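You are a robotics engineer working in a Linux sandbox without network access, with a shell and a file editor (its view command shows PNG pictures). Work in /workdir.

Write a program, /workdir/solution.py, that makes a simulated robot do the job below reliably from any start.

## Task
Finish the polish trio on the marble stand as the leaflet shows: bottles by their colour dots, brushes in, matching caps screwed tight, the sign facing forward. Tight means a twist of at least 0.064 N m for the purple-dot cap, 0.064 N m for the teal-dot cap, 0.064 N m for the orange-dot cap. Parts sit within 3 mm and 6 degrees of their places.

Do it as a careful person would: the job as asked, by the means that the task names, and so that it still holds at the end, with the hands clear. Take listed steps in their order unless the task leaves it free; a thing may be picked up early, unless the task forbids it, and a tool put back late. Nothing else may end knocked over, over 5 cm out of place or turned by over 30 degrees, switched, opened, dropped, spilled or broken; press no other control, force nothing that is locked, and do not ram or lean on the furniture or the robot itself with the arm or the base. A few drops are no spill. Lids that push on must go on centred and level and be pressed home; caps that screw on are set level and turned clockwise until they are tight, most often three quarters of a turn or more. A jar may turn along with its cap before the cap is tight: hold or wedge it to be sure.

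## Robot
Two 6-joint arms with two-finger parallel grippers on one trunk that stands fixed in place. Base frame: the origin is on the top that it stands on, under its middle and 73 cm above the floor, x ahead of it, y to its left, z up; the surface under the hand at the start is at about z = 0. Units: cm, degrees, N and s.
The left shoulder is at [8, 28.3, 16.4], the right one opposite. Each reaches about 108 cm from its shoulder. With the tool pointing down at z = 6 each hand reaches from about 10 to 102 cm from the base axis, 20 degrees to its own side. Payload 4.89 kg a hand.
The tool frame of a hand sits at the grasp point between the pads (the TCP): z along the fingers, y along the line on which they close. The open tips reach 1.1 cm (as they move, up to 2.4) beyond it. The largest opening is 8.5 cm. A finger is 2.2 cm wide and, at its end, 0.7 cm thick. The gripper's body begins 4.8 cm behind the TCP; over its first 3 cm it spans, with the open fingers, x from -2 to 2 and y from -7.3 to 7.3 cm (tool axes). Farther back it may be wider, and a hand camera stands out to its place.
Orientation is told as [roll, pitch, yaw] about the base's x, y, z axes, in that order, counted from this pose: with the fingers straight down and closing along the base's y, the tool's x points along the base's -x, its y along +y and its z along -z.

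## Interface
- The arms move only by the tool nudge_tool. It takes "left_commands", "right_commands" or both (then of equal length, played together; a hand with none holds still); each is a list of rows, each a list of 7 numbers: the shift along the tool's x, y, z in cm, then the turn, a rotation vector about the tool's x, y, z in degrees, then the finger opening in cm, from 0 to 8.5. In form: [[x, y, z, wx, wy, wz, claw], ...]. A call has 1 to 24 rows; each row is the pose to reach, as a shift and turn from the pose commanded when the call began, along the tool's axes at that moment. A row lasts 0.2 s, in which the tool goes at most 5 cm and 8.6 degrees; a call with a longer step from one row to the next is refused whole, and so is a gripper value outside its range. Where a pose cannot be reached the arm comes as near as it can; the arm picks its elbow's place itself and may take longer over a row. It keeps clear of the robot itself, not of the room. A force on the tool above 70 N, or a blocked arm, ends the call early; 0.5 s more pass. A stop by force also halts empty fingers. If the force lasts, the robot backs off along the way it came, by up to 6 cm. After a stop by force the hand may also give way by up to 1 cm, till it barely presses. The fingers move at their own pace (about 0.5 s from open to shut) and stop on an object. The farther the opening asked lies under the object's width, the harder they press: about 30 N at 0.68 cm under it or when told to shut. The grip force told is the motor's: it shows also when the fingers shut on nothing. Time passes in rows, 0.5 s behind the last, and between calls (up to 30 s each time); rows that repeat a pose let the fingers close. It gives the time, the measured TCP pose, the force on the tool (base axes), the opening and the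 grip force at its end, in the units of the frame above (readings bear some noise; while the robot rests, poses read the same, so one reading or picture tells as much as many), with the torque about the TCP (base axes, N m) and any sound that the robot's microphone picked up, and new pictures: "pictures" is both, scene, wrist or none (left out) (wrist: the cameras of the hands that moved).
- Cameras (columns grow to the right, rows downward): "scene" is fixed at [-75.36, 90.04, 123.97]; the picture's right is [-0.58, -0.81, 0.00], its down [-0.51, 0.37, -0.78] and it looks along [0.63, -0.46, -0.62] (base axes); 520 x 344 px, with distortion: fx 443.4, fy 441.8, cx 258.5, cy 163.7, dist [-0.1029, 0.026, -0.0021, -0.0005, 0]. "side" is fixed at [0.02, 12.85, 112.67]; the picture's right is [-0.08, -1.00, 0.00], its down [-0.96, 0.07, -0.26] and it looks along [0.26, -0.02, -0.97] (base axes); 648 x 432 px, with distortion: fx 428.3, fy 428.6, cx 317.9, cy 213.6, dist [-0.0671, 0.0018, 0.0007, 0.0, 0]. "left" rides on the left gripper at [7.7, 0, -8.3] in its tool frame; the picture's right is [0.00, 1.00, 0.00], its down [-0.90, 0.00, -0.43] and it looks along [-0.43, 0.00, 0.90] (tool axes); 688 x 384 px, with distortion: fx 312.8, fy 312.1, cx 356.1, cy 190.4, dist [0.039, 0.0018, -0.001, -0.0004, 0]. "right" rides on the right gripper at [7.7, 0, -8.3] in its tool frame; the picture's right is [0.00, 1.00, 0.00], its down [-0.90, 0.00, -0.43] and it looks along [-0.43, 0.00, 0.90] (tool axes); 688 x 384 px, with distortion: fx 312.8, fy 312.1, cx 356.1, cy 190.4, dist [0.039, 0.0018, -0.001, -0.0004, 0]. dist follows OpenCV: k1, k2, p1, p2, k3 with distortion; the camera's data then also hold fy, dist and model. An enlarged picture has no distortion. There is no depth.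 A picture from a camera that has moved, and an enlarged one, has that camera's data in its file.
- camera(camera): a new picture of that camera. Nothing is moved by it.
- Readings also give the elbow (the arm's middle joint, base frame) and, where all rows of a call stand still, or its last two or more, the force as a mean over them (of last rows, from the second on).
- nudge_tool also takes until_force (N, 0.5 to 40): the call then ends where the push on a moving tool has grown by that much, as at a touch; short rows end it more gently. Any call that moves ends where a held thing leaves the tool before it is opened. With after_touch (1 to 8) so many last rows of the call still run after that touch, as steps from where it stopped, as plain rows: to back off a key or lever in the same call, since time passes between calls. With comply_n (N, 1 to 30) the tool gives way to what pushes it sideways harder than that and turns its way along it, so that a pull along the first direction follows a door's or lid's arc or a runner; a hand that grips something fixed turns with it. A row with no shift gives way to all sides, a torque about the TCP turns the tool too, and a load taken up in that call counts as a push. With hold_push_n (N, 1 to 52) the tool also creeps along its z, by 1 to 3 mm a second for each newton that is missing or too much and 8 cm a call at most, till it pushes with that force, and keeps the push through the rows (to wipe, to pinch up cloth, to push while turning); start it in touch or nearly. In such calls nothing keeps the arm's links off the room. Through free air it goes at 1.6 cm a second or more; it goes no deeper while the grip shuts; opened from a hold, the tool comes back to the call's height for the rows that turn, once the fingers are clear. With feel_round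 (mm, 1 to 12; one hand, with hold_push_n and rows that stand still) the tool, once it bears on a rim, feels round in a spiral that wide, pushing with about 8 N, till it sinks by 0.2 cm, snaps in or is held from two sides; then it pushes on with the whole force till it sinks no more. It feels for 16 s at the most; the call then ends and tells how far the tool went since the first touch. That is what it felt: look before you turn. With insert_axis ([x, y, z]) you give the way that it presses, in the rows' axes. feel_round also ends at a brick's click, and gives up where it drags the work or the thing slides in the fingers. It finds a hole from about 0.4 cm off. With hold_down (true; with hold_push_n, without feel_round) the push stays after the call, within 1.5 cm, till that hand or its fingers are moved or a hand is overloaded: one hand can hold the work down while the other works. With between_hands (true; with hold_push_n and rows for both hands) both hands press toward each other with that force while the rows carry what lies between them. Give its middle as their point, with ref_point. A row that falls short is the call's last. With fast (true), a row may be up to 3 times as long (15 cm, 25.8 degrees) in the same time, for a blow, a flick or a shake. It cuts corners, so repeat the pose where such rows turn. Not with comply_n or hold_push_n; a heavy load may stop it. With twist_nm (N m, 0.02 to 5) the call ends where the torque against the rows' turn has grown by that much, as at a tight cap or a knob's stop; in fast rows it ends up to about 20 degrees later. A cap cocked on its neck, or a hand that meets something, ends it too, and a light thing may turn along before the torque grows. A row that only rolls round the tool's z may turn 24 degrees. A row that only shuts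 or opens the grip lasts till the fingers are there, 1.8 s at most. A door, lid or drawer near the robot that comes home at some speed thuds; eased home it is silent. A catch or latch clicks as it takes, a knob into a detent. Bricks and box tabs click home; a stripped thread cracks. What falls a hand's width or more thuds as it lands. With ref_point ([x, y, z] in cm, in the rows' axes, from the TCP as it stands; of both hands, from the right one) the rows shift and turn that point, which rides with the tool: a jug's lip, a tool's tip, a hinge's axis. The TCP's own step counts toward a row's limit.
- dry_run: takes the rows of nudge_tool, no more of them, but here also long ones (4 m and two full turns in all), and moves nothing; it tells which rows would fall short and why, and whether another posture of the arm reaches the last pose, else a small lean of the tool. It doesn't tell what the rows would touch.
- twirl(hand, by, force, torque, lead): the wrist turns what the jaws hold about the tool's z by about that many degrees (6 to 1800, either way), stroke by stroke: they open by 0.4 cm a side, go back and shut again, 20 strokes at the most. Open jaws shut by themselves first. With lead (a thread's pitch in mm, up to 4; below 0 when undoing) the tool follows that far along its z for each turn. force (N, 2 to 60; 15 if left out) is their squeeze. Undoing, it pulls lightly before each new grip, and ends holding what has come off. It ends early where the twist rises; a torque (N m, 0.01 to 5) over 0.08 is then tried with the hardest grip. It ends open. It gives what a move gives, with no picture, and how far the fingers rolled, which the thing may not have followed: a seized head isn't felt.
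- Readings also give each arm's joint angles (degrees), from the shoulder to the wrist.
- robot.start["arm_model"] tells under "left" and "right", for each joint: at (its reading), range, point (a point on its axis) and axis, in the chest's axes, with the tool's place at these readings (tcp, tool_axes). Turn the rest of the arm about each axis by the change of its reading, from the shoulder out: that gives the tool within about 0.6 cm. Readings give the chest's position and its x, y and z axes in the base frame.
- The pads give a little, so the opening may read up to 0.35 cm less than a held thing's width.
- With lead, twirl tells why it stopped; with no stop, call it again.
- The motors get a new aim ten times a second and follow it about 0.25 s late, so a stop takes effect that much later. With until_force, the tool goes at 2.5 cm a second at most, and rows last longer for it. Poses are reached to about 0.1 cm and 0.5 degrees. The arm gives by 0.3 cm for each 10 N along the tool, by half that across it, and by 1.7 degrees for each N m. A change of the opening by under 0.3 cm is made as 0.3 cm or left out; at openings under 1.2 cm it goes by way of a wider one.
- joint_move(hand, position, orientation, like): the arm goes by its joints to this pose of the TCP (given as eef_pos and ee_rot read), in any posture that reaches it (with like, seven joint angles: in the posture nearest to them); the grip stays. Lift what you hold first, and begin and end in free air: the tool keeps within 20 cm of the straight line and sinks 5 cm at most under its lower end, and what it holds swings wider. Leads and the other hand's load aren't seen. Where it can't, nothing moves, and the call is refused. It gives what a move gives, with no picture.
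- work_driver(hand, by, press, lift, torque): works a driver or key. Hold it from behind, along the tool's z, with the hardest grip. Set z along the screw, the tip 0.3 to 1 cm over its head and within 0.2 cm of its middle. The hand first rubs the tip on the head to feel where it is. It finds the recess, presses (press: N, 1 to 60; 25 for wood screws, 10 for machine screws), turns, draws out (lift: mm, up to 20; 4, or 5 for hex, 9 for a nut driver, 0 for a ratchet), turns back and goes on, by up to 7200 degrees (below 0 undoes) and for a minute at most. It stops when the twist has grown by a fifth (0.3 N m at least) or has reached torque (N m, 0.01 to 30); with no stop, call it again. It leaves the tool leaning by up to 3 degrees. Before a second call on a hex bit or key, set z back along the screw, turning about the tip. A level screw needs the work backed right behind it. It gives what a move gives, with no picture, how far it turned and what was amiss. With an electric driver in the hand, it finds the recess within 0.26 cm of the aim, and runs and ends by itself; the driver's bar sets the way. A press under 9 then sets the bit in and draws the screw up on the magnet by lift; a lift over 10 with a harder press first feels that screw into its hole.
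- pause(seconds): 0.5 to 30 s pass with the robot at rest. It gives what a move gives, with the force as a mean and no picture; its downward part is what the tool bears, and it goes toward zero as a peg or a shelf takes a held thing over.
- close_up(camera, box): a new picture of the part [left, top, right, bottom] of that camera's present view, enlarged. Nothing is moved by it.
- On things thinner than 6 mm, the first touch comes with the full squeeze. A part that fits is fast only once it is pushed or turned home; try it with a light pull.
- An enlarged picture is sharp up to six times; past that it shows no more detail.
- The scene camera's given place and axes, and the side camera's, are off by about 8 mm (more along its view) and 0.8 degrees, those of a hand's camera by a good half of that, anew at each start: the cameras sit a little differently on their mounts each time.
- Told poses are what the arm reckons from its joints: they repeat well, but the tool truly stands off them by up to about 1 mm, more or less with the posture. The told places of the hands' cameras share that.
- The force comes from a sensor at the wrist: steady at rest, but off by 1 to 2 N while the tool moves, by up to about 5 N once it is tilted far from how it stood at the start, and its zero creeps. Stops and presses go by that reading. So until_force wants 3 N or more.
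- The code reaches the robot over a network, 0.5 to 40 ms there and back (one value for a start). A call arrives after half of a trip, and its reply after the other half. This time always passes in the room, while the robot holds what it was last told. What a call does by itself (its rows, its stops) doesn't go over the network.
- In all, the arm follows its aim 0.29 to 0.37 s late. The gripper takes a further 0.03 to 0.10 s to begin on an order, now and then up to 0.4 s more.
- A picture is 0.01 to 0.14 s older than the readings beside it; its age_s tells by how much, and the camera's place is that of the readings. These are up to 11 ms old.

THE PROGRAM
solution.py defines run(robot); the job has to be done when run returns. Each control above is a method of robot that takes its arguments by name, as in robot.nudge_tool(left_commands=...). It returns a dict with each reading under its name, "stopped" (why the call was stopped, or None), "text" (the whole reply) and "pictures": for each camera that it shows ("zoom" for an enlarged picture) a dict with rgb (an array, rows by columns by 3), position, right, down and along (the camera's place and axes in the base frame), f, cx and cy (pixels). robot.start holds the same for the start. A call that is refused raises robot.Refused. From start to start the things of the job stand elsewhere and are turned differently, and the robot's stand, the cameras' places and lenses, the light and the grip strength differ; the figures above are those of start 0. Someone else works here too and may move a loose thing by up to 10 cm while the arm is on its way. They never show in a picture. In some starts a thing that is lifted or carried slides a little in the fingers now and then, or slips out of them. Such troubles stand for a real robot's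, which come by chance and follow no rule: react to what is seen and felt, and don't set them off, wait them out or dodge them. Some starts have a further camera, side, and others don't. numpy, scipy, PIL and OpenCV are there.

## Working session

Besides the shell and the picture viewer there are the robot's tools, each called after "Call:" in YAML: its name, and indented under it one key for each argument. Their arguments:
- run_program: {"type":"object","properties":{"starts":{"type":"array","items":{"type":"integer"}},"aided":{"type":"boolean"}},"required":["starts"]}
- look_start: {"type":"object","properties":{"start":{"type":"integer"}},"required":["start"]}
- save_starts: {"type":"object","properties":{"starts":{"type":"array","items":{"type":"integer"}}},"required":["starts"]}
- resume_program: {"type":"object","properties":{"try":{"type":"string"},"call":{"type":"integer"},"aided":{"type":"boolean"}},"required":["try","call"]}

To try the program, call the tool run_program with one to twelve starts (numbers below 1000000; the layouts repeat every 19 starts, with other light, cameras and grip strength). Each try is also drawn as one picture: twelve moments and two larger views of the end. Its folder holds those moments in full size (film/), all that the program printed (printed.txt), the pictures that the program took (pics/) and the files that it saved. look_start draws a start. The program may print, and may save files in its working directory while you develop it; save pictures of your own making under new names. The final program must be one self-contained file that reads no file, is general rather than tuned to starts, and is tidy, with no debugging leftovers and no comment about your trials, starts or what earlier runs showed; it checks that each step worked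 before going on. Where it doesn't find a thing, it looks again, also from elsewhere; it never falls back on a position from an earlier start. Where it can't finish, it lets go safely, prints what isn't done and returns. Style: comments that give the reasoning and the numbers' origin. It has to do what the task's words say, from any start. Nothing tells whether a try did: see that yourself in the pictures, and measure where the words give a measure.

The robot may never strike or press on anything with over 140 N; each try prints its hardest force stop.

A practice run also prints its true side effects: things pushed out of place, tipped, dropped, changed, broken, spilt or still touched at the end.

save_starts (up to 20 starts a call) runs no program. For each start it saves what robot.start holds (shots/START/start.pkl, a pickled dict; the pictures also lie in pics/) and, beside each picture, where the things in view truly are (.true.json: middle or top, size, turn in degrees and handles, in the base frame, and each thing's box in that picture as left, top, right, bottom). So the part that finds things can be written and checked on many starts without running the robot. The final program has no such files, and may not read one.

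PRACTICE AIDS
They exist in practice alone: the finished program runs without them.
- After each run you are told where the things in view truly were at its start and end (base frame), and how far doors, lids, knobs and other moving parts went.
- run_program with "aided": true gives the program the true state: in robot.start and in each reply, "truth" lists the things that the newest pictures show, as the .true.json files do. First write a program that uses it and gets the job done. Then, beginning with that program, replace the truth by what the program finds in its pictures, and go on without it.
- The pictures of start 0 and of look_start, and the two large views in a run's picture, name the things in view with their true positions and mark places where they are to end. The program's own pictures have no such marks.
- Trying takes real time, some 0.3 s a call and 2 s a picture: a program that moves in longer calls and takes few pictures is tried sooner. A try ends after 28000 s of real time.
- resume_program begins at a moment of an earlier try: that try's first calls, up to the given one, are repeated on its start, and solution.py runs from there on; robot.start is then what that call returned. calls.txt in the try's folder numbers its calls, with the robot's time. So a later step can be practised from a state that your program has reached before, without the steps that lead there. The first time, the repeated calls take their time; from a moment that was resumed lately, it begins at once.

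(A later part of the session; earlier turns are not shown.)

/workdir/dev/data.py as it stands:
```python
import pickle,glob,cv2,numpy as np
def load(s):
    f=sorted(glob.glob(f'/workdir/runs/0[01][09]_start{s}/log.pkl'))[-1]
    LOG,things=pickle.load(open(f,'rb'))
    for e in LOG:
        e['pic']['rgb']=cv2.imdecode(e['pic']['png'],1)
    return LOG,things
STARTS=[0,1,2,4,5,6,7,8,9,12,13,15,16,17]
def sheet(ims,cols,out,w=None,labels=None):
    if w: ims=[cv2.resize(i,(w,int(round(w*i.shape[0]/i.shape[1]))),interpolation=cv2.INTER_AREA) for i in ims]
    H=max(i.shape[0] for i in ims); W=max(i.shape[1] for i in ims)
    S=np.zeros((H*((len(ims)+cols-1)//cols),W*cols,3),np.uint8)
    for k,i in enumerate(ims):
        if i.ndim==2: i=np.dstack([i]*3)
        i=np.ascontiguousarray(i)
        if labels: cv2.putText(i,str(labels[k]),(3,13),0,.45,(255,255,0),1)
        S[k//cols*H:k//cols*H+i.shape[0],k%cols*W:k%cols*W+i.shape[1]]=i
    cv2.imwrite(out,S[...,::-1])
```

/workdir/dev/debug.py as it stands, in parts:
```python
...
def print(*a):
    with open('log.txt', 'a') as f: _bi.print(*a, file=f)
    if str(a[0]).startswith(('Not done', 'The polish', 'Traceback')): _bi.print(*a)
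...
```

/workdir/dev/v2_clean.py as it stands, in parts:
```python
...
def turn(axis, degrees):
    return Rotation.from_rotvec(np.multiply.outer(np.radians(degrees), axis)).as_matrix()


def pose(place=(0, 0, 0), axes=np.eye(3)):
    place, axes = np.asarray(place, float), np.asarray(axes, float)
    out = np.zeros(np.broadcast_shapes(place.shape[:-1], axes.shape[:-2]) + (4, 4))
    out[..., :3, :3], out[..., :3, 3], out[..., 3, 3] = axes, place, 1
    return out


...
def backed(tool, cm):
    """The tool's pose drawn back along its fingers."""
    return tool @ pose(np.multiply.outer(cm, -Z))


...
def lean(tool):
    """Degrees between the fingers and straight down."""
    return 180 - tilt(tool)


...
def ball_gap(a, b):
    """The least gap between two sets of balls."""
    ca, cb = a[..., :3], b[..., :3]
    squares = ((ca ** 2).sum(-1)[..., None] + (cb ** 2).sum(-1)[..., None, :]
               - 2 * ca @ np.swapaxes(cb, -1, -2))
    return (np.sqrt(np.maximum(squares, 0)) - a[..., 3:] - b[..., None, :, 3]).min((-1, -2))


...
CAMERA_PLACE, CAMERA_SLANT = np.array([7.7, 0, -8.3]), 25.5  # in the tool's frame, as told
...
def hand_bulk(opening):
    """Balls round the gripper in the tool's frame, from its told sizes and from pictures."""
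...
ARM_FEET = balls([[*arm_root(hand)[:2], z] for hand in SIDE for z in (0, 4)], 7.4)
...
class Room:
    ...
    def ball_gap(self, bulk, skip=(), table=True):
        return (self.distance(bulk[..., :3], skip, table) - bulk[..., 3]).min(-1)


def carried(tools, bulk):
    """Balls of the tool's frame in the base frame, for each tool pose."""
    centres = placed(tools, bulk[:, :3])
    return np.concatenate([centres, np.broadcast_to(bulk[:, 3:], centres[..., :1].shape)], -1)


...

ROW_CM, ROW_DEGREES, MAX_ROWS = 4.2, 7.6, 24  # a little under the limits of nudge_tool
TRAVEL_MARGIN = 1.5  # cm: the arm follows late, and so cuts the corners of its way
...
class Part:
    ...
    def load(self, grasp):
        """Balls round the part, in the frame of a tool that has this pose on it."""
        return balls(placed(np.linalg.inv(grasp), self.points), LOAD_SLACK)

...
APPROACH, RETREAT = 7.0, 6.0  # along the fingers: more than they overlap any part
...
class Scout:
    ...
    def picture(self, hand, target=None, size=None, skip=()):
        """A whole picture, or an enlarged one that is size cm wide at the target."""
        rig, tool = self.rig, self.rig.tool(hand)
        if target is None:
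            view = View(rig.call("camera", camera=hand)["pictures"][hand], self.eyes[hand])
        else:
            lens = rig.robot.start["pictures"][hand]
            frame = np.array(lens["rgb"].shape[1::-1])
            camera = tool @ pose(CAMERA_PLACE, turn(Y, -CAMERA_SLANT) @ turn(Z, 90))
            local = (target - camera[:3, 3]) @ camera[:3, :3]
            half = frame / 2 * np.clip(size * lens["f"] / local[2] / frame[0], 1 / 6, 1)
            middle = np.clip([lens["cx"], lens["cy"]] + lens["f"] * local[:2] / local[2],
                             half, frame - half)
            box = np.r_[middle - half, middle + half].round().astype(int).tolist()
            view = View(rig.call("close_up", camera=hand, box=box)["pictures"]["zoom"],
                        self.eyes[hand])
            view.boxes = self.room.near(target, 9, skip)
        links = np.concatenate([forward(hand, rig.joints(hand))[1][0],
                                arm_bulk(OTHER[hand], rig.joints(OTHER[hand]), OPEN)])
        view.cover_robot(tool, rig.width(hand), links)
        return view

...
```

```bash
cd /workdir; cat > dev/t3.py <<'EOF'
exec(open('/workdir/dev/lib.py').read())
import json
def tool_of(run,n):
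    d=json.load(open(f'runs/{run}/pics/{n:03d}_zoom.json'))
    cam=pose(d['position'],np.array([d['right'],d['down'],d['along']]).T)
    return cam@np.linalg.inv(pose(CAMERA_PLACE, turn(Y, -CAMERA_SLANT) @ turn(Z, 90)))
if __name__=='__main__':
    for n in map(int,sys.argv[2:]):
        t=tool_of(sys.argv[1],n); g=backed(t,-APPROACH)
        print(n,'grasp',g[:3,3],'z',g[:3,2],'y',g[:3,1],'x',g[:3,0],'lean %.0f'%lean(g),'foot gap %.2f'%ball_gap(carried(g,hand_bulk(2.7)),ARM_FEET))
EOF
python3 dev/t3.py 032_start1035 451 468 484 501 611 628 644 754 771 787 897 913 929; python3 dev/t3.py 032_start1035 172 185 199 212 2>&1 | tail -5;  ls runs/032_start1035/pics | grep png | sort -n | sed -n 40,70p | tr '\n' ' '
```

```text
451 grasp [ 14.24 -31.14   3.19] z [ 0.29 -0.47 -0.84] y [ 0.55  0.79 -0.25] x [-0.78  0.39 -0.49] lean 33 foot gap 2.48
468 grasp [ 14.28 -31.14   3.09] z [ 0.29 -0.47 -0.83] y [ 0.56  0.79 -0.25] x [-0.78  0.39 -0.49] lean 33 foot gap 2.48
484 grasp [ 14.28 -31.28   3.37] z [ 0.29 -0.48 -0.83] y [ 0.56  0.79 -0.26] x [-0.78  0.39 -0.49] lean 34 foot gap 2.50
501 grasp [ 14.24 -31.17   3.2 ] z [ 0.29 -0.48 -0.83] y [ 0.56  0.79 -0.25] x [-0.78  0.39 -0.5 ] lean 34 foot gap 2.48
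611 grasp [ 14.25 -31.02   3.19] z [ 0.29 -0.47 -0.83] y [ 0.55  0.79 -0.26] x [-0.78  0.39 -0.49] lean 33 foot gap 2.61
628 grasp [ 14.2  -31.16   3.26] z [ 0.29 -0.47 -0.83] y [ 0.55  0.79 -0.26] x [-0.78  0.38 -0.49] lean 34 foot gap 2.50
644 grasp [ 14.21 -31.1    3.19] z [ 0.29 -0.47 -0.83] y [ 0.55  0.79 -0.25] x [-0.78  0.39 -0.49] lean 34 foot gap 2.51
754 grasp [ 14.18 -31.14   3.22] z [ 0.29 -0.47 -0.83] y [ 0.56  0.79 -0.25] x [-0.78  0.39 -0.49] lean 34 foot gap 2.47
771 grasp [ 14.3  -31.12   3.1 ] z [ 0.29 -0.47 -0.83] y [ 0.55  0.79 -0.26] x [-0.78  0.39 -0.49] lean 34 foot gap 2.52
787 grasp [ 14.24 -31.09   3.2 ] z [ 0.29 -0.47 -0.83] y [ 0.56  0.79 -0.25] x [-0.78  0.39 -0.49] lean 34 foot gap 2.53
897 grasp [ 14.31 -31.17   3.19] z [ 0.28 -0.47 -0.84] y [ 0.55  0.8  -0.26] x [-0.79  0.38 -0.48] lean 33 foot gap 2.51
913 grasp [ 14.22 -31.22   3.25] z [ 0.29 -0.47 -0.83] y [ 0.56  0.79 -0.26] x [-0.78  0.39 -0.49] lean 34 foot gap 2.46
929 grasp [ 14.26 -31.25   3.19] z [ 0.28 -0.48 -0.83] y [ 0.56  0.79 -0.26] x [-0.78  0.39 -0.49] lean 34 foot gap 2.45
172 grasp [32.1  28.04  3.33] z [-0.46 -0.36 -0.81] y [-0.53  0.84 -0.08] x [-0.71 -0.4   0.58] lean 36 foot gap 18.59
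185 grasp [32.19 27.9   3.03] z [-0.48 -0.32 -0.81] y [-0.54  0.84 -0.01] x [-0.69 -0.43  0.58] lean 36 foot gap 18.87
199 grasp [32.19 27.83  3.06] z [-0.49 -0.34 -0.81] y [-0.55  0.84 -0.02] x [-0.68 -0.43  0.59] lean 36 foot gap 18.87
212 grasp [32.2 27.9  3. ] z [-0.49 -0.33 -0.81] y [-0.55  0.84 -0.01] x [-0.68 -0.44  0.59] lean 36 foot gap 18.85
099_zoom.png 102_zoom.png 104_zoom.png 106_zoom.png 109_zoom.png 111_zoom.png 114_zoom.png 117_zoom.png 137_zoom.png 139_zoom.png 142_zoom.png 144_zoom.png 149_zoom.png 164_zoom.png 166_zoom.png 168_zoom.png 172_zoom.png 177_zoom.png 179_zoom.png 182_zoom.png 185_zoom.png 191_zoom.png 193_zoom.png 195_zoom.png 199_zoom.png 204_zoom.png 206_zoom.png 208_zoom.png 212_zoom.png 229_zoom.png 231_zoom.png 
```

```bash
cd /workdir; for s in 1026 1027 1029 1031 1033; do echo "== $s"; cat runs/032_start$s/printed.txt; done; echo; awk '{print $1,$2,$4}' runs/032_start1027/calls.txt | tr '\n' ';' | sed 's/nudge_tool/n/g; s/close_up/Z/g; s/camera/C/g' | cut -c1-9000
```

```text
== 1026
Trying again: the brush: it came to rest 3.9 cm too high
Trying again: the brush: it came to rest 3.6 cm too high
The polish trio is finished.
== 1027
Trying again: the orange cap is gone: the fingers shut to 1.26 cm, not 1.96 cm
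Trying again: the stand has been moved
The polish trio is finished.
== 1029
The polish trio is finished.
== 1031
Trying again: the orange bottle is gone: the fingers shut to 2.2 cm, not 2.9 cm
The polish trio is finished.
== 1033
Trying again: the cap: no free way
The polish trio is finished.

1 0.9 n;2 2.2 n;3 6.6 n;4 10.3 n;5 14.0 n;6 14.0 C;7 16.2 n;8 16.2 C;9 19.5 n;10 19.6 C;11 21.5 n;12 21.5 C;13 26.8 n;14 31.1 n;15 31.1 C;16 33.3 n;17 33.3 C;18 36.6 n;19 36.6 C;20 38.4 n;21 38.4 C;22 41.4 n;23 41.4 Z;24 45.0 n;25 45.0 Z;26 48.0 n;27 48.1 Z;28 51.5 n;29 51.5 Z;30 53.7 n;31 53.8 Z;32 59.5 n;33 61.3 n;34 66.2 n;35 66.2 Z;36 69.0 n;37 69.0 Z;38 72.2 n;39 72.3 Z;40 75.7 n;41 75.7 Z;42 78.7 n;43 78.8 Z;44 83.0 n;45 83.0 Z;46 86.5 n;47 86.5 Z;48 89.9 n;49 89.9 Z;50 93.1 n;51 93.1 Z;52 96.5 n;53 96.5 Z;54 101.9 n;55 101.9 Z;56 105.2 n;57 105.2 Z;58 108.4 n;59 108.4 Z;60 110.9 n;61 110.9 Z;62 115.1 n;63 115.2 Z;64 118.5 n;65 118.5 Z;66 121.9 n;67 121.9 Z;68 127.0 n;69 127.0 Z;70 129.8 n;71 129.8 Z;72 133.0 n;73 133.0 Z;74 136.3 n;75 136.4 Z;76 139.7 n;77 139.7 Z;78 143.0 n;79 143.0 Z;80 146.4 n;81 146.4 Z;82 151.5 n;83 151.5 Z;84 153.9 n;85 159.5 n;86 160.6 n;87 160.6 Z;88 166.2 n;89 167.1 n;90 168.0 n;91 168.9 n;92 171.1 n;93 175.2 n;94 176.9 n;95 181.0 n;96 186.5 n;97 187.6 n;98 188.9 n;99 191.0 n;100 193.0 n;101 193.0 Z;102 196.1 n;103 196.1 Z;104 201.5 n;105 201.5 Z;106 206.6 n;107 206.6 Z;108 209.0 n;109 212.0 n;110 212.0 Z;111 217.6 n;112 218.5 n;113 219.4 n;114 220.3 n;115 222.3 n;116 226.4 n;117 229.3 n;118 233.4 n;119 234.3 n;120 235.2 n;121 236.1 n;122 241.7 n;123 243.0 n;124 245.1 n;125 247.1 n;126 247.1 Z;127 250.2 n;128 250.3 Z;129 255.6 n;130 255.7 Z;131 261.0 n;132 261.0 Z;133 263.7 n;134 265.6 n;135 265.6 Z;136 271.2 n;137 272.1 n;138 273.0 n;139 273.9 n;140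 276.1 n;141 280.2 n;142 283.0 n;143 287.1 n;144 292.6 n;145 293.9 n;146 295.2 n;147 297.1 n;148 299.0 n;149 299.1 Z;150 302.2 n;151 302.2 Z;152 307.6 n;153 307.6 Z;154 323.4 n;155 328.1 n;156 328.1 Z;157 331.3 n;158 331.3 Z;159 336.7 n;160 336.7 Z;161 339.9 n;162 339.9 Z;163 350.6 n;164 352.9 n;165 352.9 Z;166 358.5 n;167 359.4 n;168 360.3 n;169 361.2 n;170 362.5 n;171 366.2 n;172 369.0 n;173 371.5 n;174 372.4 n;175 373.3 n;176 374.2 n;177 379.7 n;178 385.2 n;179 387.6 n;180 388.9 n;181 390.8 n;182 392.8 n;183 392.8 Z;184 396.0 n;185 396.0 Z;186 401.6 n;187 401.6 Z;188 413.9 n;189 413.9 Z;190 417.2 n;191 417.2 Z;192 420.6 n;193 420.6 Z;194 424.1 n;195 424.2 Z;196 434.4 n;197 440.0 n;198 443.9 n;199 443.9 Z;200 449.5 n;201 450.4 n;202 451.9 n;203 455.8 n;204 458.6 n;205 461.1 n;206 462.0 n;207 462.9 n;208 463.8 n;209 469.3 n;210 474.8 n;211 476.7 n;212 478.0 n;213 479.9 n;214 482.3 n;215 482.3 Z;216 485.7 n;217 485.7 Z;218 488.6 n;219 488.7 Z;220 500.6 n;221 500.6 Z;222 503.8 n;223 503.8 Z;224 507.2 n;225 507.2 Z;226 511.6 n;227 511.6 Z;228 522.4 n;229 528.0 n;230 529.1 n;231 529.1 Z;232 534.7 n;233 535.6 n;234 536.5 n;235 537.4 n;236 538.9 n;237 542.8 n;238 546.4 n;239 548.7 n;240 549.6 n;241 550.5 n;242 551.4 n;243 556.9 n;244 562.4 n;245 564.4 n;246 565.8 n;247 567.9 n;248 570.2 n;249 570.2 Z;250 573.4 n;251 573.4 Z;252 578.7 n;253 578.8 Z;254 589.9 n;255 591.0 n;256 596.4 n;257 596.5 Z;258 602.0 n;259 602.9 n;260 603.8 n;261 604.8 n;262 606.8 n;263 611.1 n;264 615.7 n;265 621.2 n;266 622.5 n;267 623.4 n;268 624.3 n;269 625.2 n;270 627.9 n;271 629.2 n;272 631.3 n;273 636.1 n;274 636.1 Z;275 639.4 n;276 639.4 Z;277 642.8 n;278 642.8 Z;279 647.6 n;280 647.7 Z;281 650.4 n;282 654.1 n;283 654.1 Z;284 659.7 n;285 660.6 n;286 661.5 n;287 662.4 n;288 664.4 n;289 668.7 n;290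 670.4 n;291 672.7 n;292 678.2 n;293 680.9 n;294 719.3 twirl;295 720.4 n;296 722.5 n;297 724.9 n;298 724.9 Z;299 728.0 n;300 728.0 Z;301 733.4 n;302 733.4 Z;303 744.4 n;304 747.5 n;305 747.5 Z;306 753.1 n;307 754.0 n;308 754.9 n;309 756.9 n;310 761.2 n;311 765.0 n;312 770.5 n;313 771.6 n;314 772.5 n;315 775.1 n;316 776.4 n;317 778.3 n;318 782.9 n;319 782.9 Z;320 786.1 n;321 786.1 Z;322 791.4 n;323 791.5 Z;324 797.2 n;325 797.3 Z;326 800.0 n;327 802.1 n;328 802.1 Z;329 807.7 n;330 808.6 n;331 809.5 n;332 810.4 n;333 811.7 n;334 813.0 n;335 815.1 n;336 816.9 n;337 816.9 Z;338 820.3 n;339 820.3 Z;340 825.6 n;341 825.6 Z;342 830.3 n;343 830.3 C;344 832.2 n;345 832.2 C;346 835.8 n;347 835.8 C;348 838.0 n;349 838.0 C;350 844.1 n;351 846.2 n;352 849.9 n;353 849.9 C;354 852.1 n;355 852.1 C;356 855.9 n;357 855.9 C;358 857.6 n;359 857.6 C;360 860.5 n;361 860.5 Z;362 864.5 n;363 864.6 Z;364 868.3 n;365 868.3 Z;366 873.9 n;367 874.8 n;368 874.8 Z;369 878.3 n;370 878.3 Z;371 881.6 n;372 881.6 Z;373 883.6 n;374 883.6 Z;375 886.1 n;376 886.1 Z;377 889.2 n;378 889.2 Z;379 894.6 n;380 894.6 Z;381 897.4 n;382 897.4 Z;383 900.8 n;384 900.8 Z;385 903.5 n;386 903.5 Z;387 906.0 n;388 906.0 Z;389 909.1 n;390 909.1 Z;391 912.4 n;392 912.5 Z;393 914.7 n;394 914.7 Z;395 918.0 n;396 918.1 Z;397 921.2 n;398 921.2 Z;399 923.9 n;400 923.9 Z;401 927.0 n;402 927.1 Z;403 930.4 n;404 930.4 Z;405 933.0 n;406 933.0 Z;407 936.4 n;408 936.4 Z;409 939.5 n;410 939.5 Z;411 942.6 n;412 942.6 Z;413 946.3 n;414 946.3 Z;415 950.7 n;416 950.7 Z;417 954.7 n;418 954.7 Z;419 957.9 n;420 957.9 Z;421 984.9 n;422 990.5 n;423 992.0 n;424 992.0 Z;425 997.5 n;426 998.4 n;427 999.3 n;428 1000.2 n;429 1002.6 n;430 1006.9 n;431 1008.7 n;432 1014.2 n;433 1015.3 n;434 1016.2 n;435 1017.1 n;436 1018.0 n;437 1021.0 n;438 1022.3 n;439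 1024.4 n;440 1026.2 n;441 1026.2 Z;442 1029.5 n;443 1029.5 Z;444 1032.5 n;445 1032.5 Z;446 1037.5 n;447 1037.5 C;448 1039.7 n;449 1039.7 C;450 1043.2 n;451 1043.2 C;452 1045.2 n;453 1045.2 C;454 1050.2 n;455 1053.9 n;456 1053.9 C;457 1056.3 n;458 1056.3 C;459 1059.7 n;460 1059.7 C;461 1061.6 n;462 1061.6 C;463 1064.3 n;464 1064.3 Z;465 1067.9 n;466 1067.9 Z;467 1071.7 n;468 1071.7 Z;469 1074.8 n;470 1074.8 Z;471 1078.0 n;472 1078.0 Z;473 1080.7 n;474 1080.7 Z;475 1084.1 n;476 1084.1 Z;477 1087.8 n;478 1087.8 Z;479 1090.8 n;480 1090.8 Z;481 1092.9 n;482 1092.9 Z;483 1095.5 n;484 1095.5 Z;485 1098.9 n;486 1098.9 Z;487 1101.6 n;488 1101.6 Z;489 1104.7 n;490 1104.8 Z;491 1107.9 n;492 1107.9 Z;493 1111.3 n;494 1111.3 Z;495 1113.9 n;496 1113.9 Z;497 1117.3 n;498 1117.3 Z;499 1120.4 n;500 1120.4 Z;501 1122.8 n;502 1122.9 Z;503 1126.0 n;504 1126.0 Z;505 1129.3 n;506 1129.4 Z;507 1142.6 n;508 1147.8 n;509 1147.8 Z;510 1151.1 n;511 1151.2 Z;512 1154.9 n;513 1154.9 Z;514 1160.1 n;515 1165.7 n;516 1166.8 n;517 1166.8 Z;518 1172.4 n;519 1173.3 n;520 1174.2 n;521 1175.1 n;522 1177.1 n;523 1181.4 n;524 1186.8 n;525 1192.3 n;526 1193.4 n;527 1194.3 n;528 1195.2 n;529 1196.1 n;530 1199.0 n;531 1200.3 n;532 1202.4 n;533 1206.2 n;534 1206.2 Z;535 1209.3 n;536 1209.3 Z;537 1214.7 n;538 1214.7 Z;539 1220.7 n;540 1220.7 Z;541 1223.6 n;542 1228.3 n;543 1228.3 Z;544 1233.9 n;545 1234.8 n;546 1235.7 n;547 1236.6 n;548 1238.8 n;549 1243.1 n;550 1245.4 n;551 1247.9 n;552 1248.8 n;553 1249.8 n;554 1250.7 n;555 1256.2 n;556 1258.2 n;557 1297.0 twirl;558 1298.1 n;559 1300.2 n;560 1302.8 n;561 1302.8 Z;562 1306.1 n;563 1306.1 Z;564 1311.7 n;565 1311.7 Z;566 1346.2 n;567 1347.5 n;568 1352.7 n;569 1352.7 Z;570 1358.2 n;571 1359.5 n;572 1362.5 n;573 1364.2 n;574 1366.3 n;575 1369.7 n;576 1369.7 Z;577 1373.0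 n;578 1373.0 Z;579 1376.4 n;580 1376.4 Z;581 1403.3 n;582 1405.7 n;583 1405.7 Z;584 1411.2 n;585 1412.1 n;586 1413.0 n;587 1413.9 n;588 1415.9 n;589 1420.2 n;590 1423.4 n;591 1428.9 n;592 1430.2 n;593 1431.1 n;594 1432.0 n;595 1432.9 n;596 1435.7 n;597 1437.0 n;598 1438.9 n;599 1440.5 n;600 1440.5 Z;601 1443.8 n;602 1443.8 Z;603 1446.6 n;604 1446.6 Z;605 1457.4 n;606 1462.6 n;607 1462.6 Z;608 1468.1 n;609 1469.0 n;610 1470.0 n;611 1470.8 n;612 1472.8 n;613 1477.2 n;614 1481.7 n;615 1487.2 n;616 1488.3 n;617 1489.2 n;618 1490.2 n;619 1491.1 n;620 1493.8 n;621 1495.1 n;622 1497.2 n;623 1499.2 n;624 1499.2 Z;625 1502.4 n;626 1502.4 Z;627 1507.8 n;628 1507.8 Z;629 1513.7 n;630 1513.7 Z;631 1516.5 n;632 1516.5 C;633 1518.7 n;634 1518.7 C;635 1522.3 n;636 1522.3 C;637 1524.0 n;638 1524.0 C;639 1529.2 n;640 1533.2 n;641 1533.2 C;642 1535.1 n;643 1535.2 C;644 1538.5 n;645 1538.5 C;646 1540.7 n;647 1540.7 C;648 1543.8 n;649 1543.8 Z;650 1548.2 n;651 1548.2 Z;652 1551.4 n;653 1551.4 Z;654 1553.9 n;655 1553.9 Z;656 1560.3 n;657 1560.3 Z;658 1563.7 n;659 1563.7 Z;660 1565.6 n;661 1565.6 Z;662 1568.0 n;663 1568.0 Z;664 1571.2 n;665 1571.2 Z;666 1576.6 n;667 1576.6 Z;668 1579.1 n;669 1579.1 Z;670 1582.5 n;671 1582.5 Z;672 1585.6 n;673 1585.6 Z;674 1590.8 n;675 1590.8 Z;676 1593.7 n;677 1599.3 n;678 1600.4 n;679 1600.4 Z;680 1605.9 n;681 1606.8 n;682 1607.7 n;683 1608.7 n;684 1610.6 n;685 1614.9 n;686 1616.9 n;687 1619.2 n;688 1620.1 n;689 1621.0 n;690 1621.9 n;691 1627.4 n;692 1629.8 n;693 1677.4 twirl;694 1678.5 n;695 1680.4 n;696 1682.0 n;697 1682.0 Z;698 1685.3 n;699 1685.3 Z;700 1688.5 n;701 1688.5 Z;702 1691.0 n;703 1691.0 Z;704 1695.0 n;705 1695.0 Z;706 1697.8 n;707 1697.8 Z;708 1703.5 n;709 1706.6 n;710 1706.6 Z;711 1708.5 n;712 1714.0 n;713 1717.6 n;714 1723.1 n;715 1724.0 n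;716 1724.9 n;717 1725.8 n;718 1727.8 n;719 1728.7 n;720 1730.4 n;721 1732.5 n;722 1738.1 n;723 1741.0 n;724 1741.0 Z;725 1743.4 n;726 1743.4 Z;727 1745.3 n;728 1745.3 Z;729 1746.9 n;730 1746.9 Z;731 1749.0 n;732 1749.0 Z;733 1752.6 n;734 1752.6 Z;735 1756.3 n;736 1756.4 Z;737 1757.9 
```

View /workdir/runs/032_start1027/film.png

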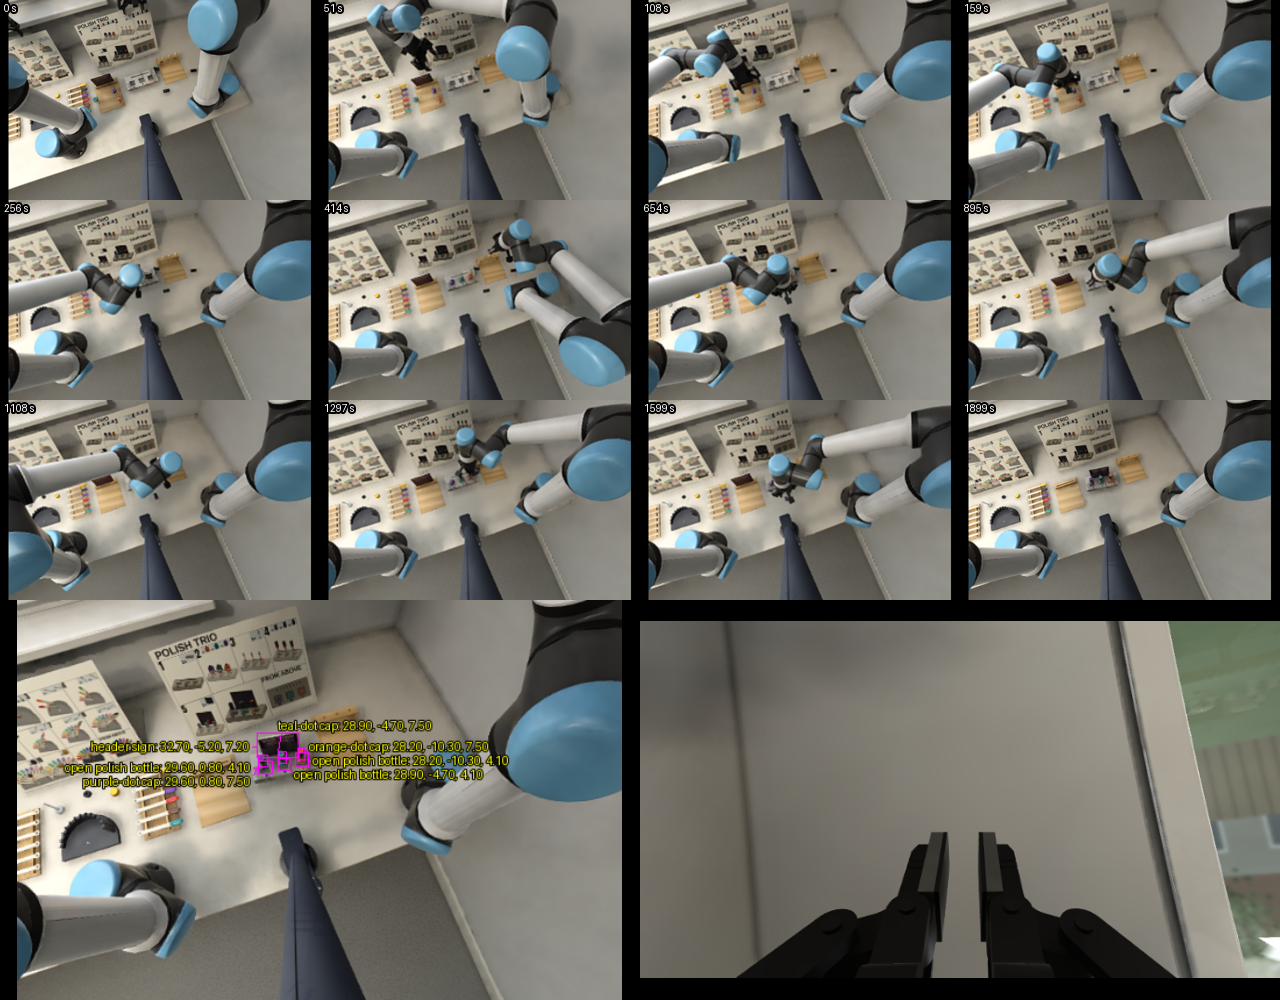

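```bash
cd /workdir; python3 - <<'EOF'
import re
calls=[l.split() for l in open('runs/032_start1027/calls.txt')]
import os
pics=sorted([f for f in os.listdir('runs/032_start1027/pics') if f.endswith('png') and not f.startswith('000')],key=lambda f:int(f.split('_')[0]))
pc=[c for c in calls if c[3] in('camera','close_up')]
print(len(pics),len(pc))
for c,p in zip(pc,pics):
    if 495<int(c[0])<632: print(c[0],p,end='; ')
EOF
cat dev/mm.py
```

```text
246 246
496 551_zoom.png; 498 553_zoom.png; 500 555_zoom.png; 502 557_zoom.png; 504 559_zoom.png; 506 561_zoom.png; 509 564_zoom.png; 511 566_zoom.png; 513 568_zoom.png; 517 573_zoom.png; 534 590_zoom.png; 536 592_zoom.png; 538 594_zoom.png; 540 596_zoom.png; 543 600_zoom.png; 561 619_zoom.png; 563 621_zoom.png; 565 623_zoom.png; 569 627_zoom.png; 576 635_zoom.png; 578 637_zoom.png; 580 639_zoom.png; 583 642_zoom.png; 600 660_zoom.png; 602 662_zoom.png; 604 664_zoom.png; 607 667_zoom.png; 624 684_zoom.png; 626 686_zoom.png; 628 688_zoom.png; 630 690_zoom.png; import sys,cv2,numpy as np
# usage: mm.py out cols [r] files...   (r: rotate 180)
out=sys.argv[1]; cols=int(sys.argv[2]); fs=sys.argv[3:]
rot=fs[0]=='r'
if rot: fs=fs[1:]
ims=[]
for f in fs:
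    im=cv2.imread(f)
    if rot: im=im[::-1,::-1].copy()
    c=np.zeros((384,688,3),np.uint8); s=min(384/im.shape[0],688/im.shape[1])
    if abs(s-1)>.02: im=cv2.resize(im,None,fx=s,fy=s,interpolation=cv2.INTER_AREA)
    im=im[:384,:688]; c[:im.shape[0],:im.shape[1]]=im
    cv2.putText(c,'/'.join(f.split('/')[-3::2]) if f.count('/')>2 else f,(4,14),0,.45,(0,255,255),1); ims.append(c)
while len(ims)%cols: ims.append(ims[0]*0)
cv2.imwrite(out,np.vstack([np.hstack(ims[i:i+cols]) for i in range(0,len(ims),cols)]))
```

```bash
cd /workdir; P=runs/032_start1027/pics; python3 dev/mm.py dev/a.png 3 $P/596_zoom.png $P/627_zoom.png $P/635_zoom.png $P/637_zoom.png $P/639_zoom.png $P/642_zoom.png $P/660_zoom.png $P/690_zoom.png $P/557_zoom.png; python3 dev/t3.py 032_start1027 627 642; ls runs/032_start1027/film
```

```text
627 grasp [ 35.52 -16.08   2.92] z [ 0.07 -0.25 -0.97] y [-0.97 -0.25 -0.  ] x [ 0.25 -0.93  0.26] lean 15 foot gap 27.04
642 grasp [ 38.17 -15.27   3.23] z [-0.01  0.01 -1.  ] y [ 0.96  0.28 -0.  ] x [-0.28  0.96  0.02] lean 1 foot gap 28.45
00_0s.png
01_51s.png
02_108s.png
03_159s.png
04_256s.png
05_414s.png
06_654s.png
07_895s.png
08_1108s.png
09_1297s.png
10_1599s.png
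11_1899s.png
```

View /workdir/dev/a.png

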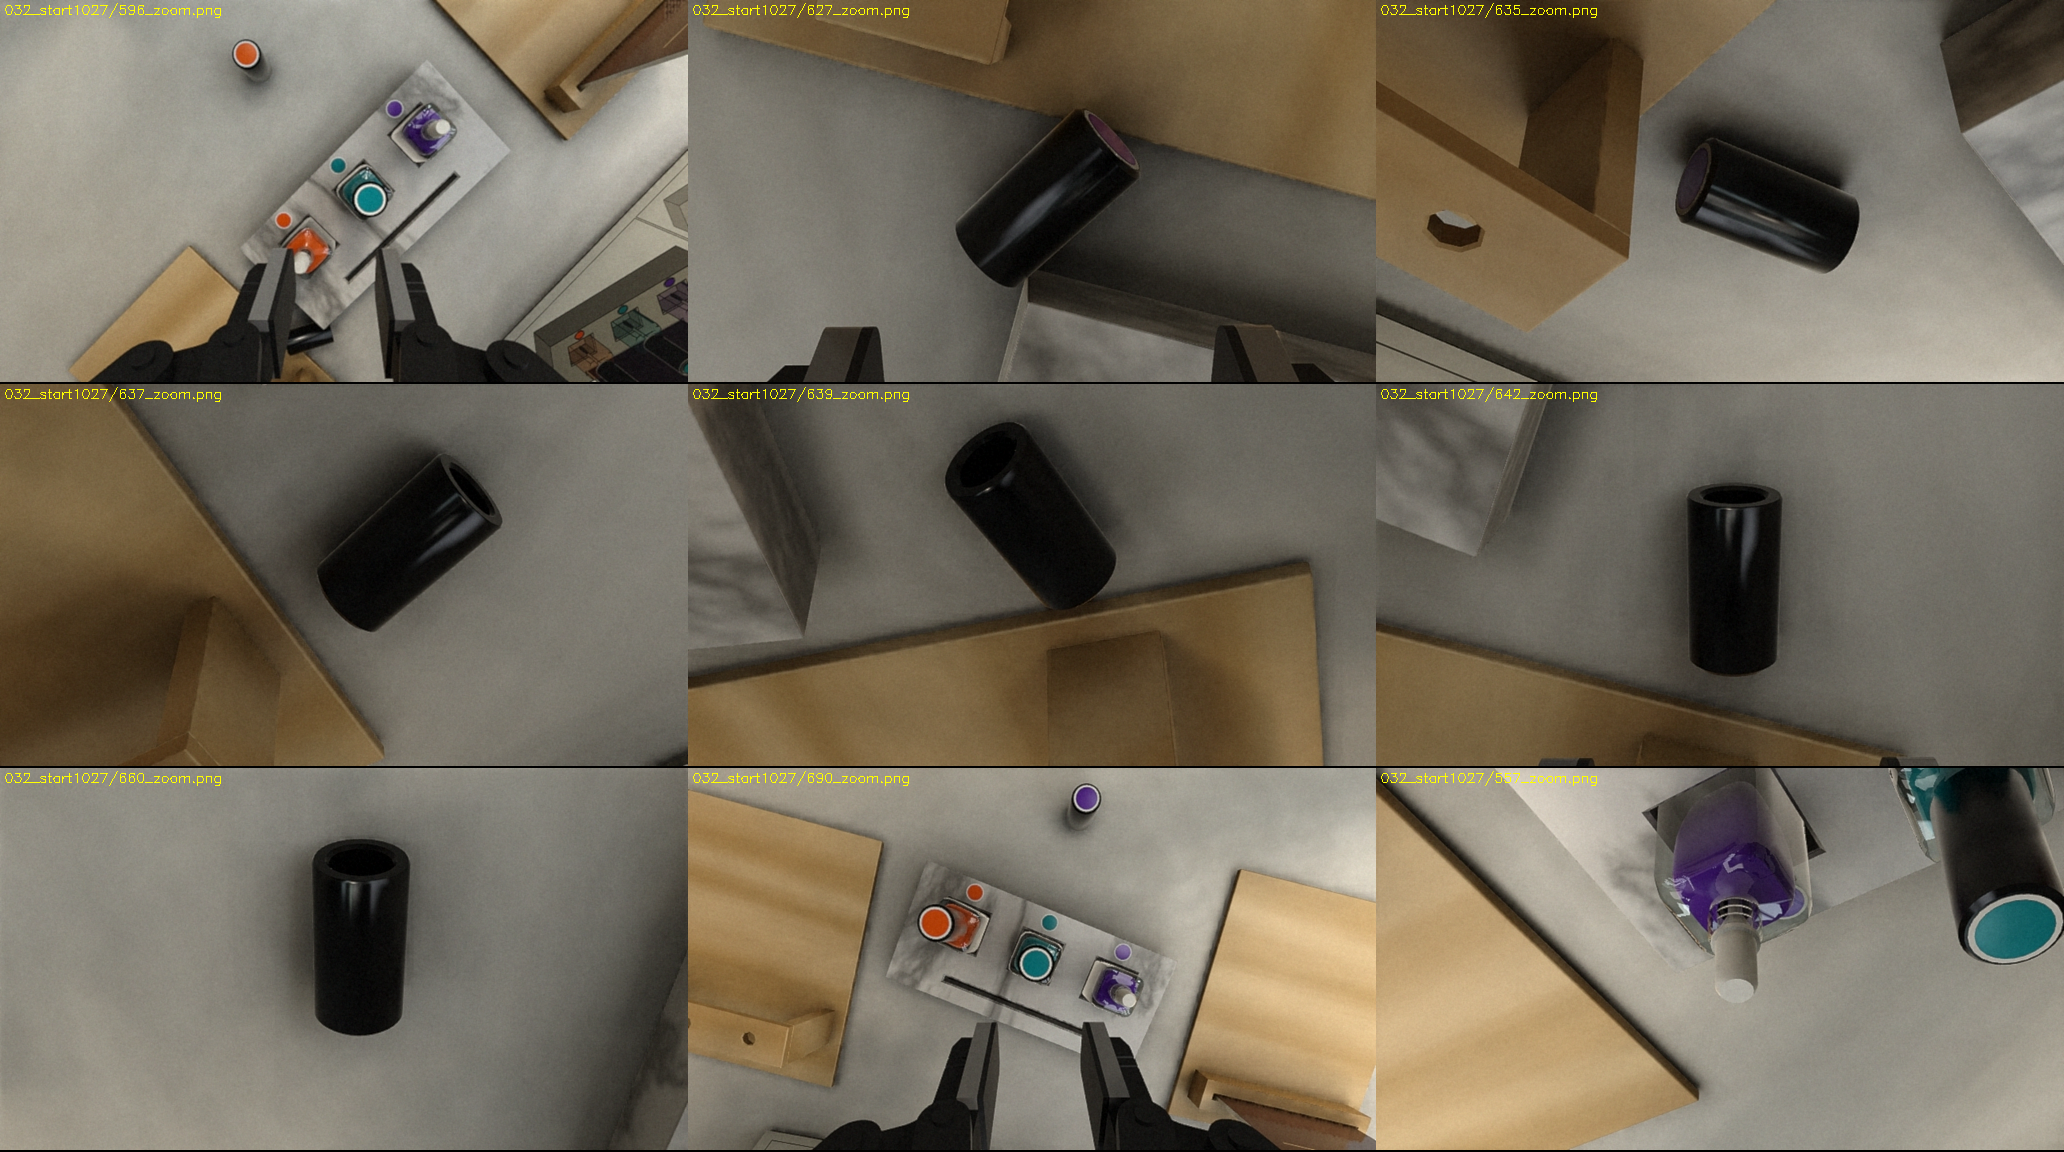

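```bash
cd /workdir; ls runs/*/log.pkl | tr '\n' ' '; cat dev/mc.py; nproc; free -g
```

```text
runs/004_start0/log.pkl runs/005_start0/log.pkl runs/006_start0/log.pkl runs/007_start0/log.pkl runs/008_start0/log.pkl runs/009_start0/log.pkl runs/009_start12/log.pkl runs/009_start13/log.pkl runs/009_start4/log.pkl runs/009_start8/log.pkl runs/009_start9/log.pkl runs/010_start1/log.pkl runs/010_start15/log.pkl runs/010_start16/log.pkl runs/010_start17/log.pkl runs/010_start2/log.pkl runs/010_start5/log.pkl runs/010_start6/log.pkl runs/010_start7/log.pkl runs/012_start0/log.pkl runs/012_start5/log.pkl runs/013_start5/log.pkl runs/014_start5/log.pkl runs/015_start2/log.pkl runs/015_start5/log.pkl runs/016_start0/log.pkl runs/016_start1/log.pkl runs/016_start13/log.pkl runs/016_start9/log.pkl runs/017_start22/log.pkl runs/017_start23/log.pkl runs/017_start25/log.pkl runs/017_start26/log.pkl runs/017_start27/log.pkl runs/017_start28/log.pkl runs/017_start31/log.pkl runs/017_start32/log.pkl runs/017_start34/log.pkl runs/017_start35/log.pkl runs/017_start36/log.pkl runs/017_start37/log.pkl runs/023_start25/log.pkl runs/023_start28/log.pkl runs/023_start29/log.pkl runs/023_start30/log.pkl runs/023_start33/log.pkl runs/023_start36/log.pkl runs/024_start20/log.pkl runs/024_start21/log.pkl runs/024_start33/log.pkl runs/027_start1010/log.pkl runs/028_start1010/log.pkl runs/029_start1010/log.pkl runs/029_start13/log.pkl runs/029_start9/log.pkl runs/030_start12/log.pkl runs/030_start13/log.pkl runs/030_start17/log.pkl # Monte Carlo: move one loose part by 3..10 cm and see whether the planner can seat it
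__name__='x'
exec(open('/workdir/dev/plan_test.py').read())
RUNS=['016_start0','024_start20','024_start21','017_start22','017_start23','015_start5','023_start25','017_start26','017_start27','023_start28','023_start29','023_start30','017_start31','017_start32','024_start33','017_start34','017_start35','023_start36','017_start37']
import os
def base(l):
    f=f'/tmp/mcroom{l}.pkl'
    if not os.path.exists(f): pickle.dump([e for e in log(RUNS[l]) if e['tag']=='room'][:1],open(f,'wb'))
    return pickle.load(open(f,'rb'))
def scene(l):
    global log
    keep=log; L=base(l); log=lambda r:L
    J=setup(0); log=keep
    lx=[58.6,56.6,59.3,58.9,60.2,56.9,55.1,62.5,55.4,54.9,59.7,55.4,59.3,56.4,58.3,56.4,59.5,55,60.3][l]; st=J.scout.stands['left']
    J.room.boxes.pop('leaflets',None); J.room.furnish(st); J.room.put_leaflet('leaflet',pose([lx-10.9,st[1,3],0],LEAFLET_SLOPE)); return J
def seat_all(J,kind,but=None):
    for p in J.scout.known(kind):
        if p is but: continue
        k=[q for q in J.empty(kind) if J.belongs(p,q)][0]
        p.at=J.seat(kind,k); p.hand='left'
        if kind is CAP: p.tight=True; p.at=shifted(p.at,-.3*Z)
        J.scout.note(p)
def sample(seed):
    r=np.random.default_rng(seed); l=seed%19; J=scene(l)
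    kind=CAP if r.random()<.65 else BOTTLE
    P=J.scout.known(kind); part=P[r.integers(len(P))]
    if kind is CAP: seat_all(J,BOTTLE); seat_all(J,BRUSH)
    seat_all(J,kind,part)
    at0=part.at; low=placed(at0,part.points)[:,2].min(); mid=part.middle.copy()
    if 10<tilt(at0)<85 or tilt(at0)>95: # leaning: lay it flat
        ax=turn(Z,heading(at0[:3,2]))@turn(Y,90); at0=pose(np.r_[mid[:2],kind.half[0]],ax)@pose(-Z*kind.half[2]); low=0; mid=np.r_[mid[:2],kind.half[0]]
    for _ in range(200):
        d=r.uniform(3,10)*turn(Z,r.uniform(0,360))[:,0]; R=turn(Z,r.uniform(-25,25))
        at=pose(mid+d+R@(at0[:3,3]-mid),R@at0[:3,:3]); pts=placed(at,part.points)
        fl=np.array([J.room.support(q) for q in pts[::2]])
        if np.ptp(fl)>0 or fl[0]>1 or pts[:,0].min()<J.scout.stands['left'][0,3]-35: continue
        at=shifted(at,Z*(fl[0]-low)); pts=placed(at,part.points)
        if J.room.space(pts[pts[:,2]>fl[0]+.3],[part]).min()>.1: break
    else: return None
    part.at=at; J.scout.note(part); return J,part
def trial(seed):
    s=sample(seed)
    if not s: return
    J,part=s; mid=part.middle.copy(); t=tilt(part.at); rk=(np.linalg.inv(J.room.boxes['rack board'][0])@np.r_[mid,1])[:2]
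    tg=placed(part.at,part.kind.pieces[0].points).mean(0)
    nv=[len(J.scout.vantage(h,tg,[CLOSE],[19,32,45],[part])[0]) for h in SIDE]
    out=solve(J,(part.kind,))
    print(seed,'L%d'%(seed%19),part,mid,'tilt%.0f'%t,'rack',rk,'views',nv,' | '.join(out),flush=True)
if sys.argv[0].endswith('mc.py'):
    for a in sys.argv[1:]:
        for seed in (range(*map(int,a.split(':'))) if ':' in a else [int(a)]): trial(seed)
2
               total        used        free      shared  buff/cache   available
Mem:               3           0           3           0           0           3
Swap:              0           0           0
```

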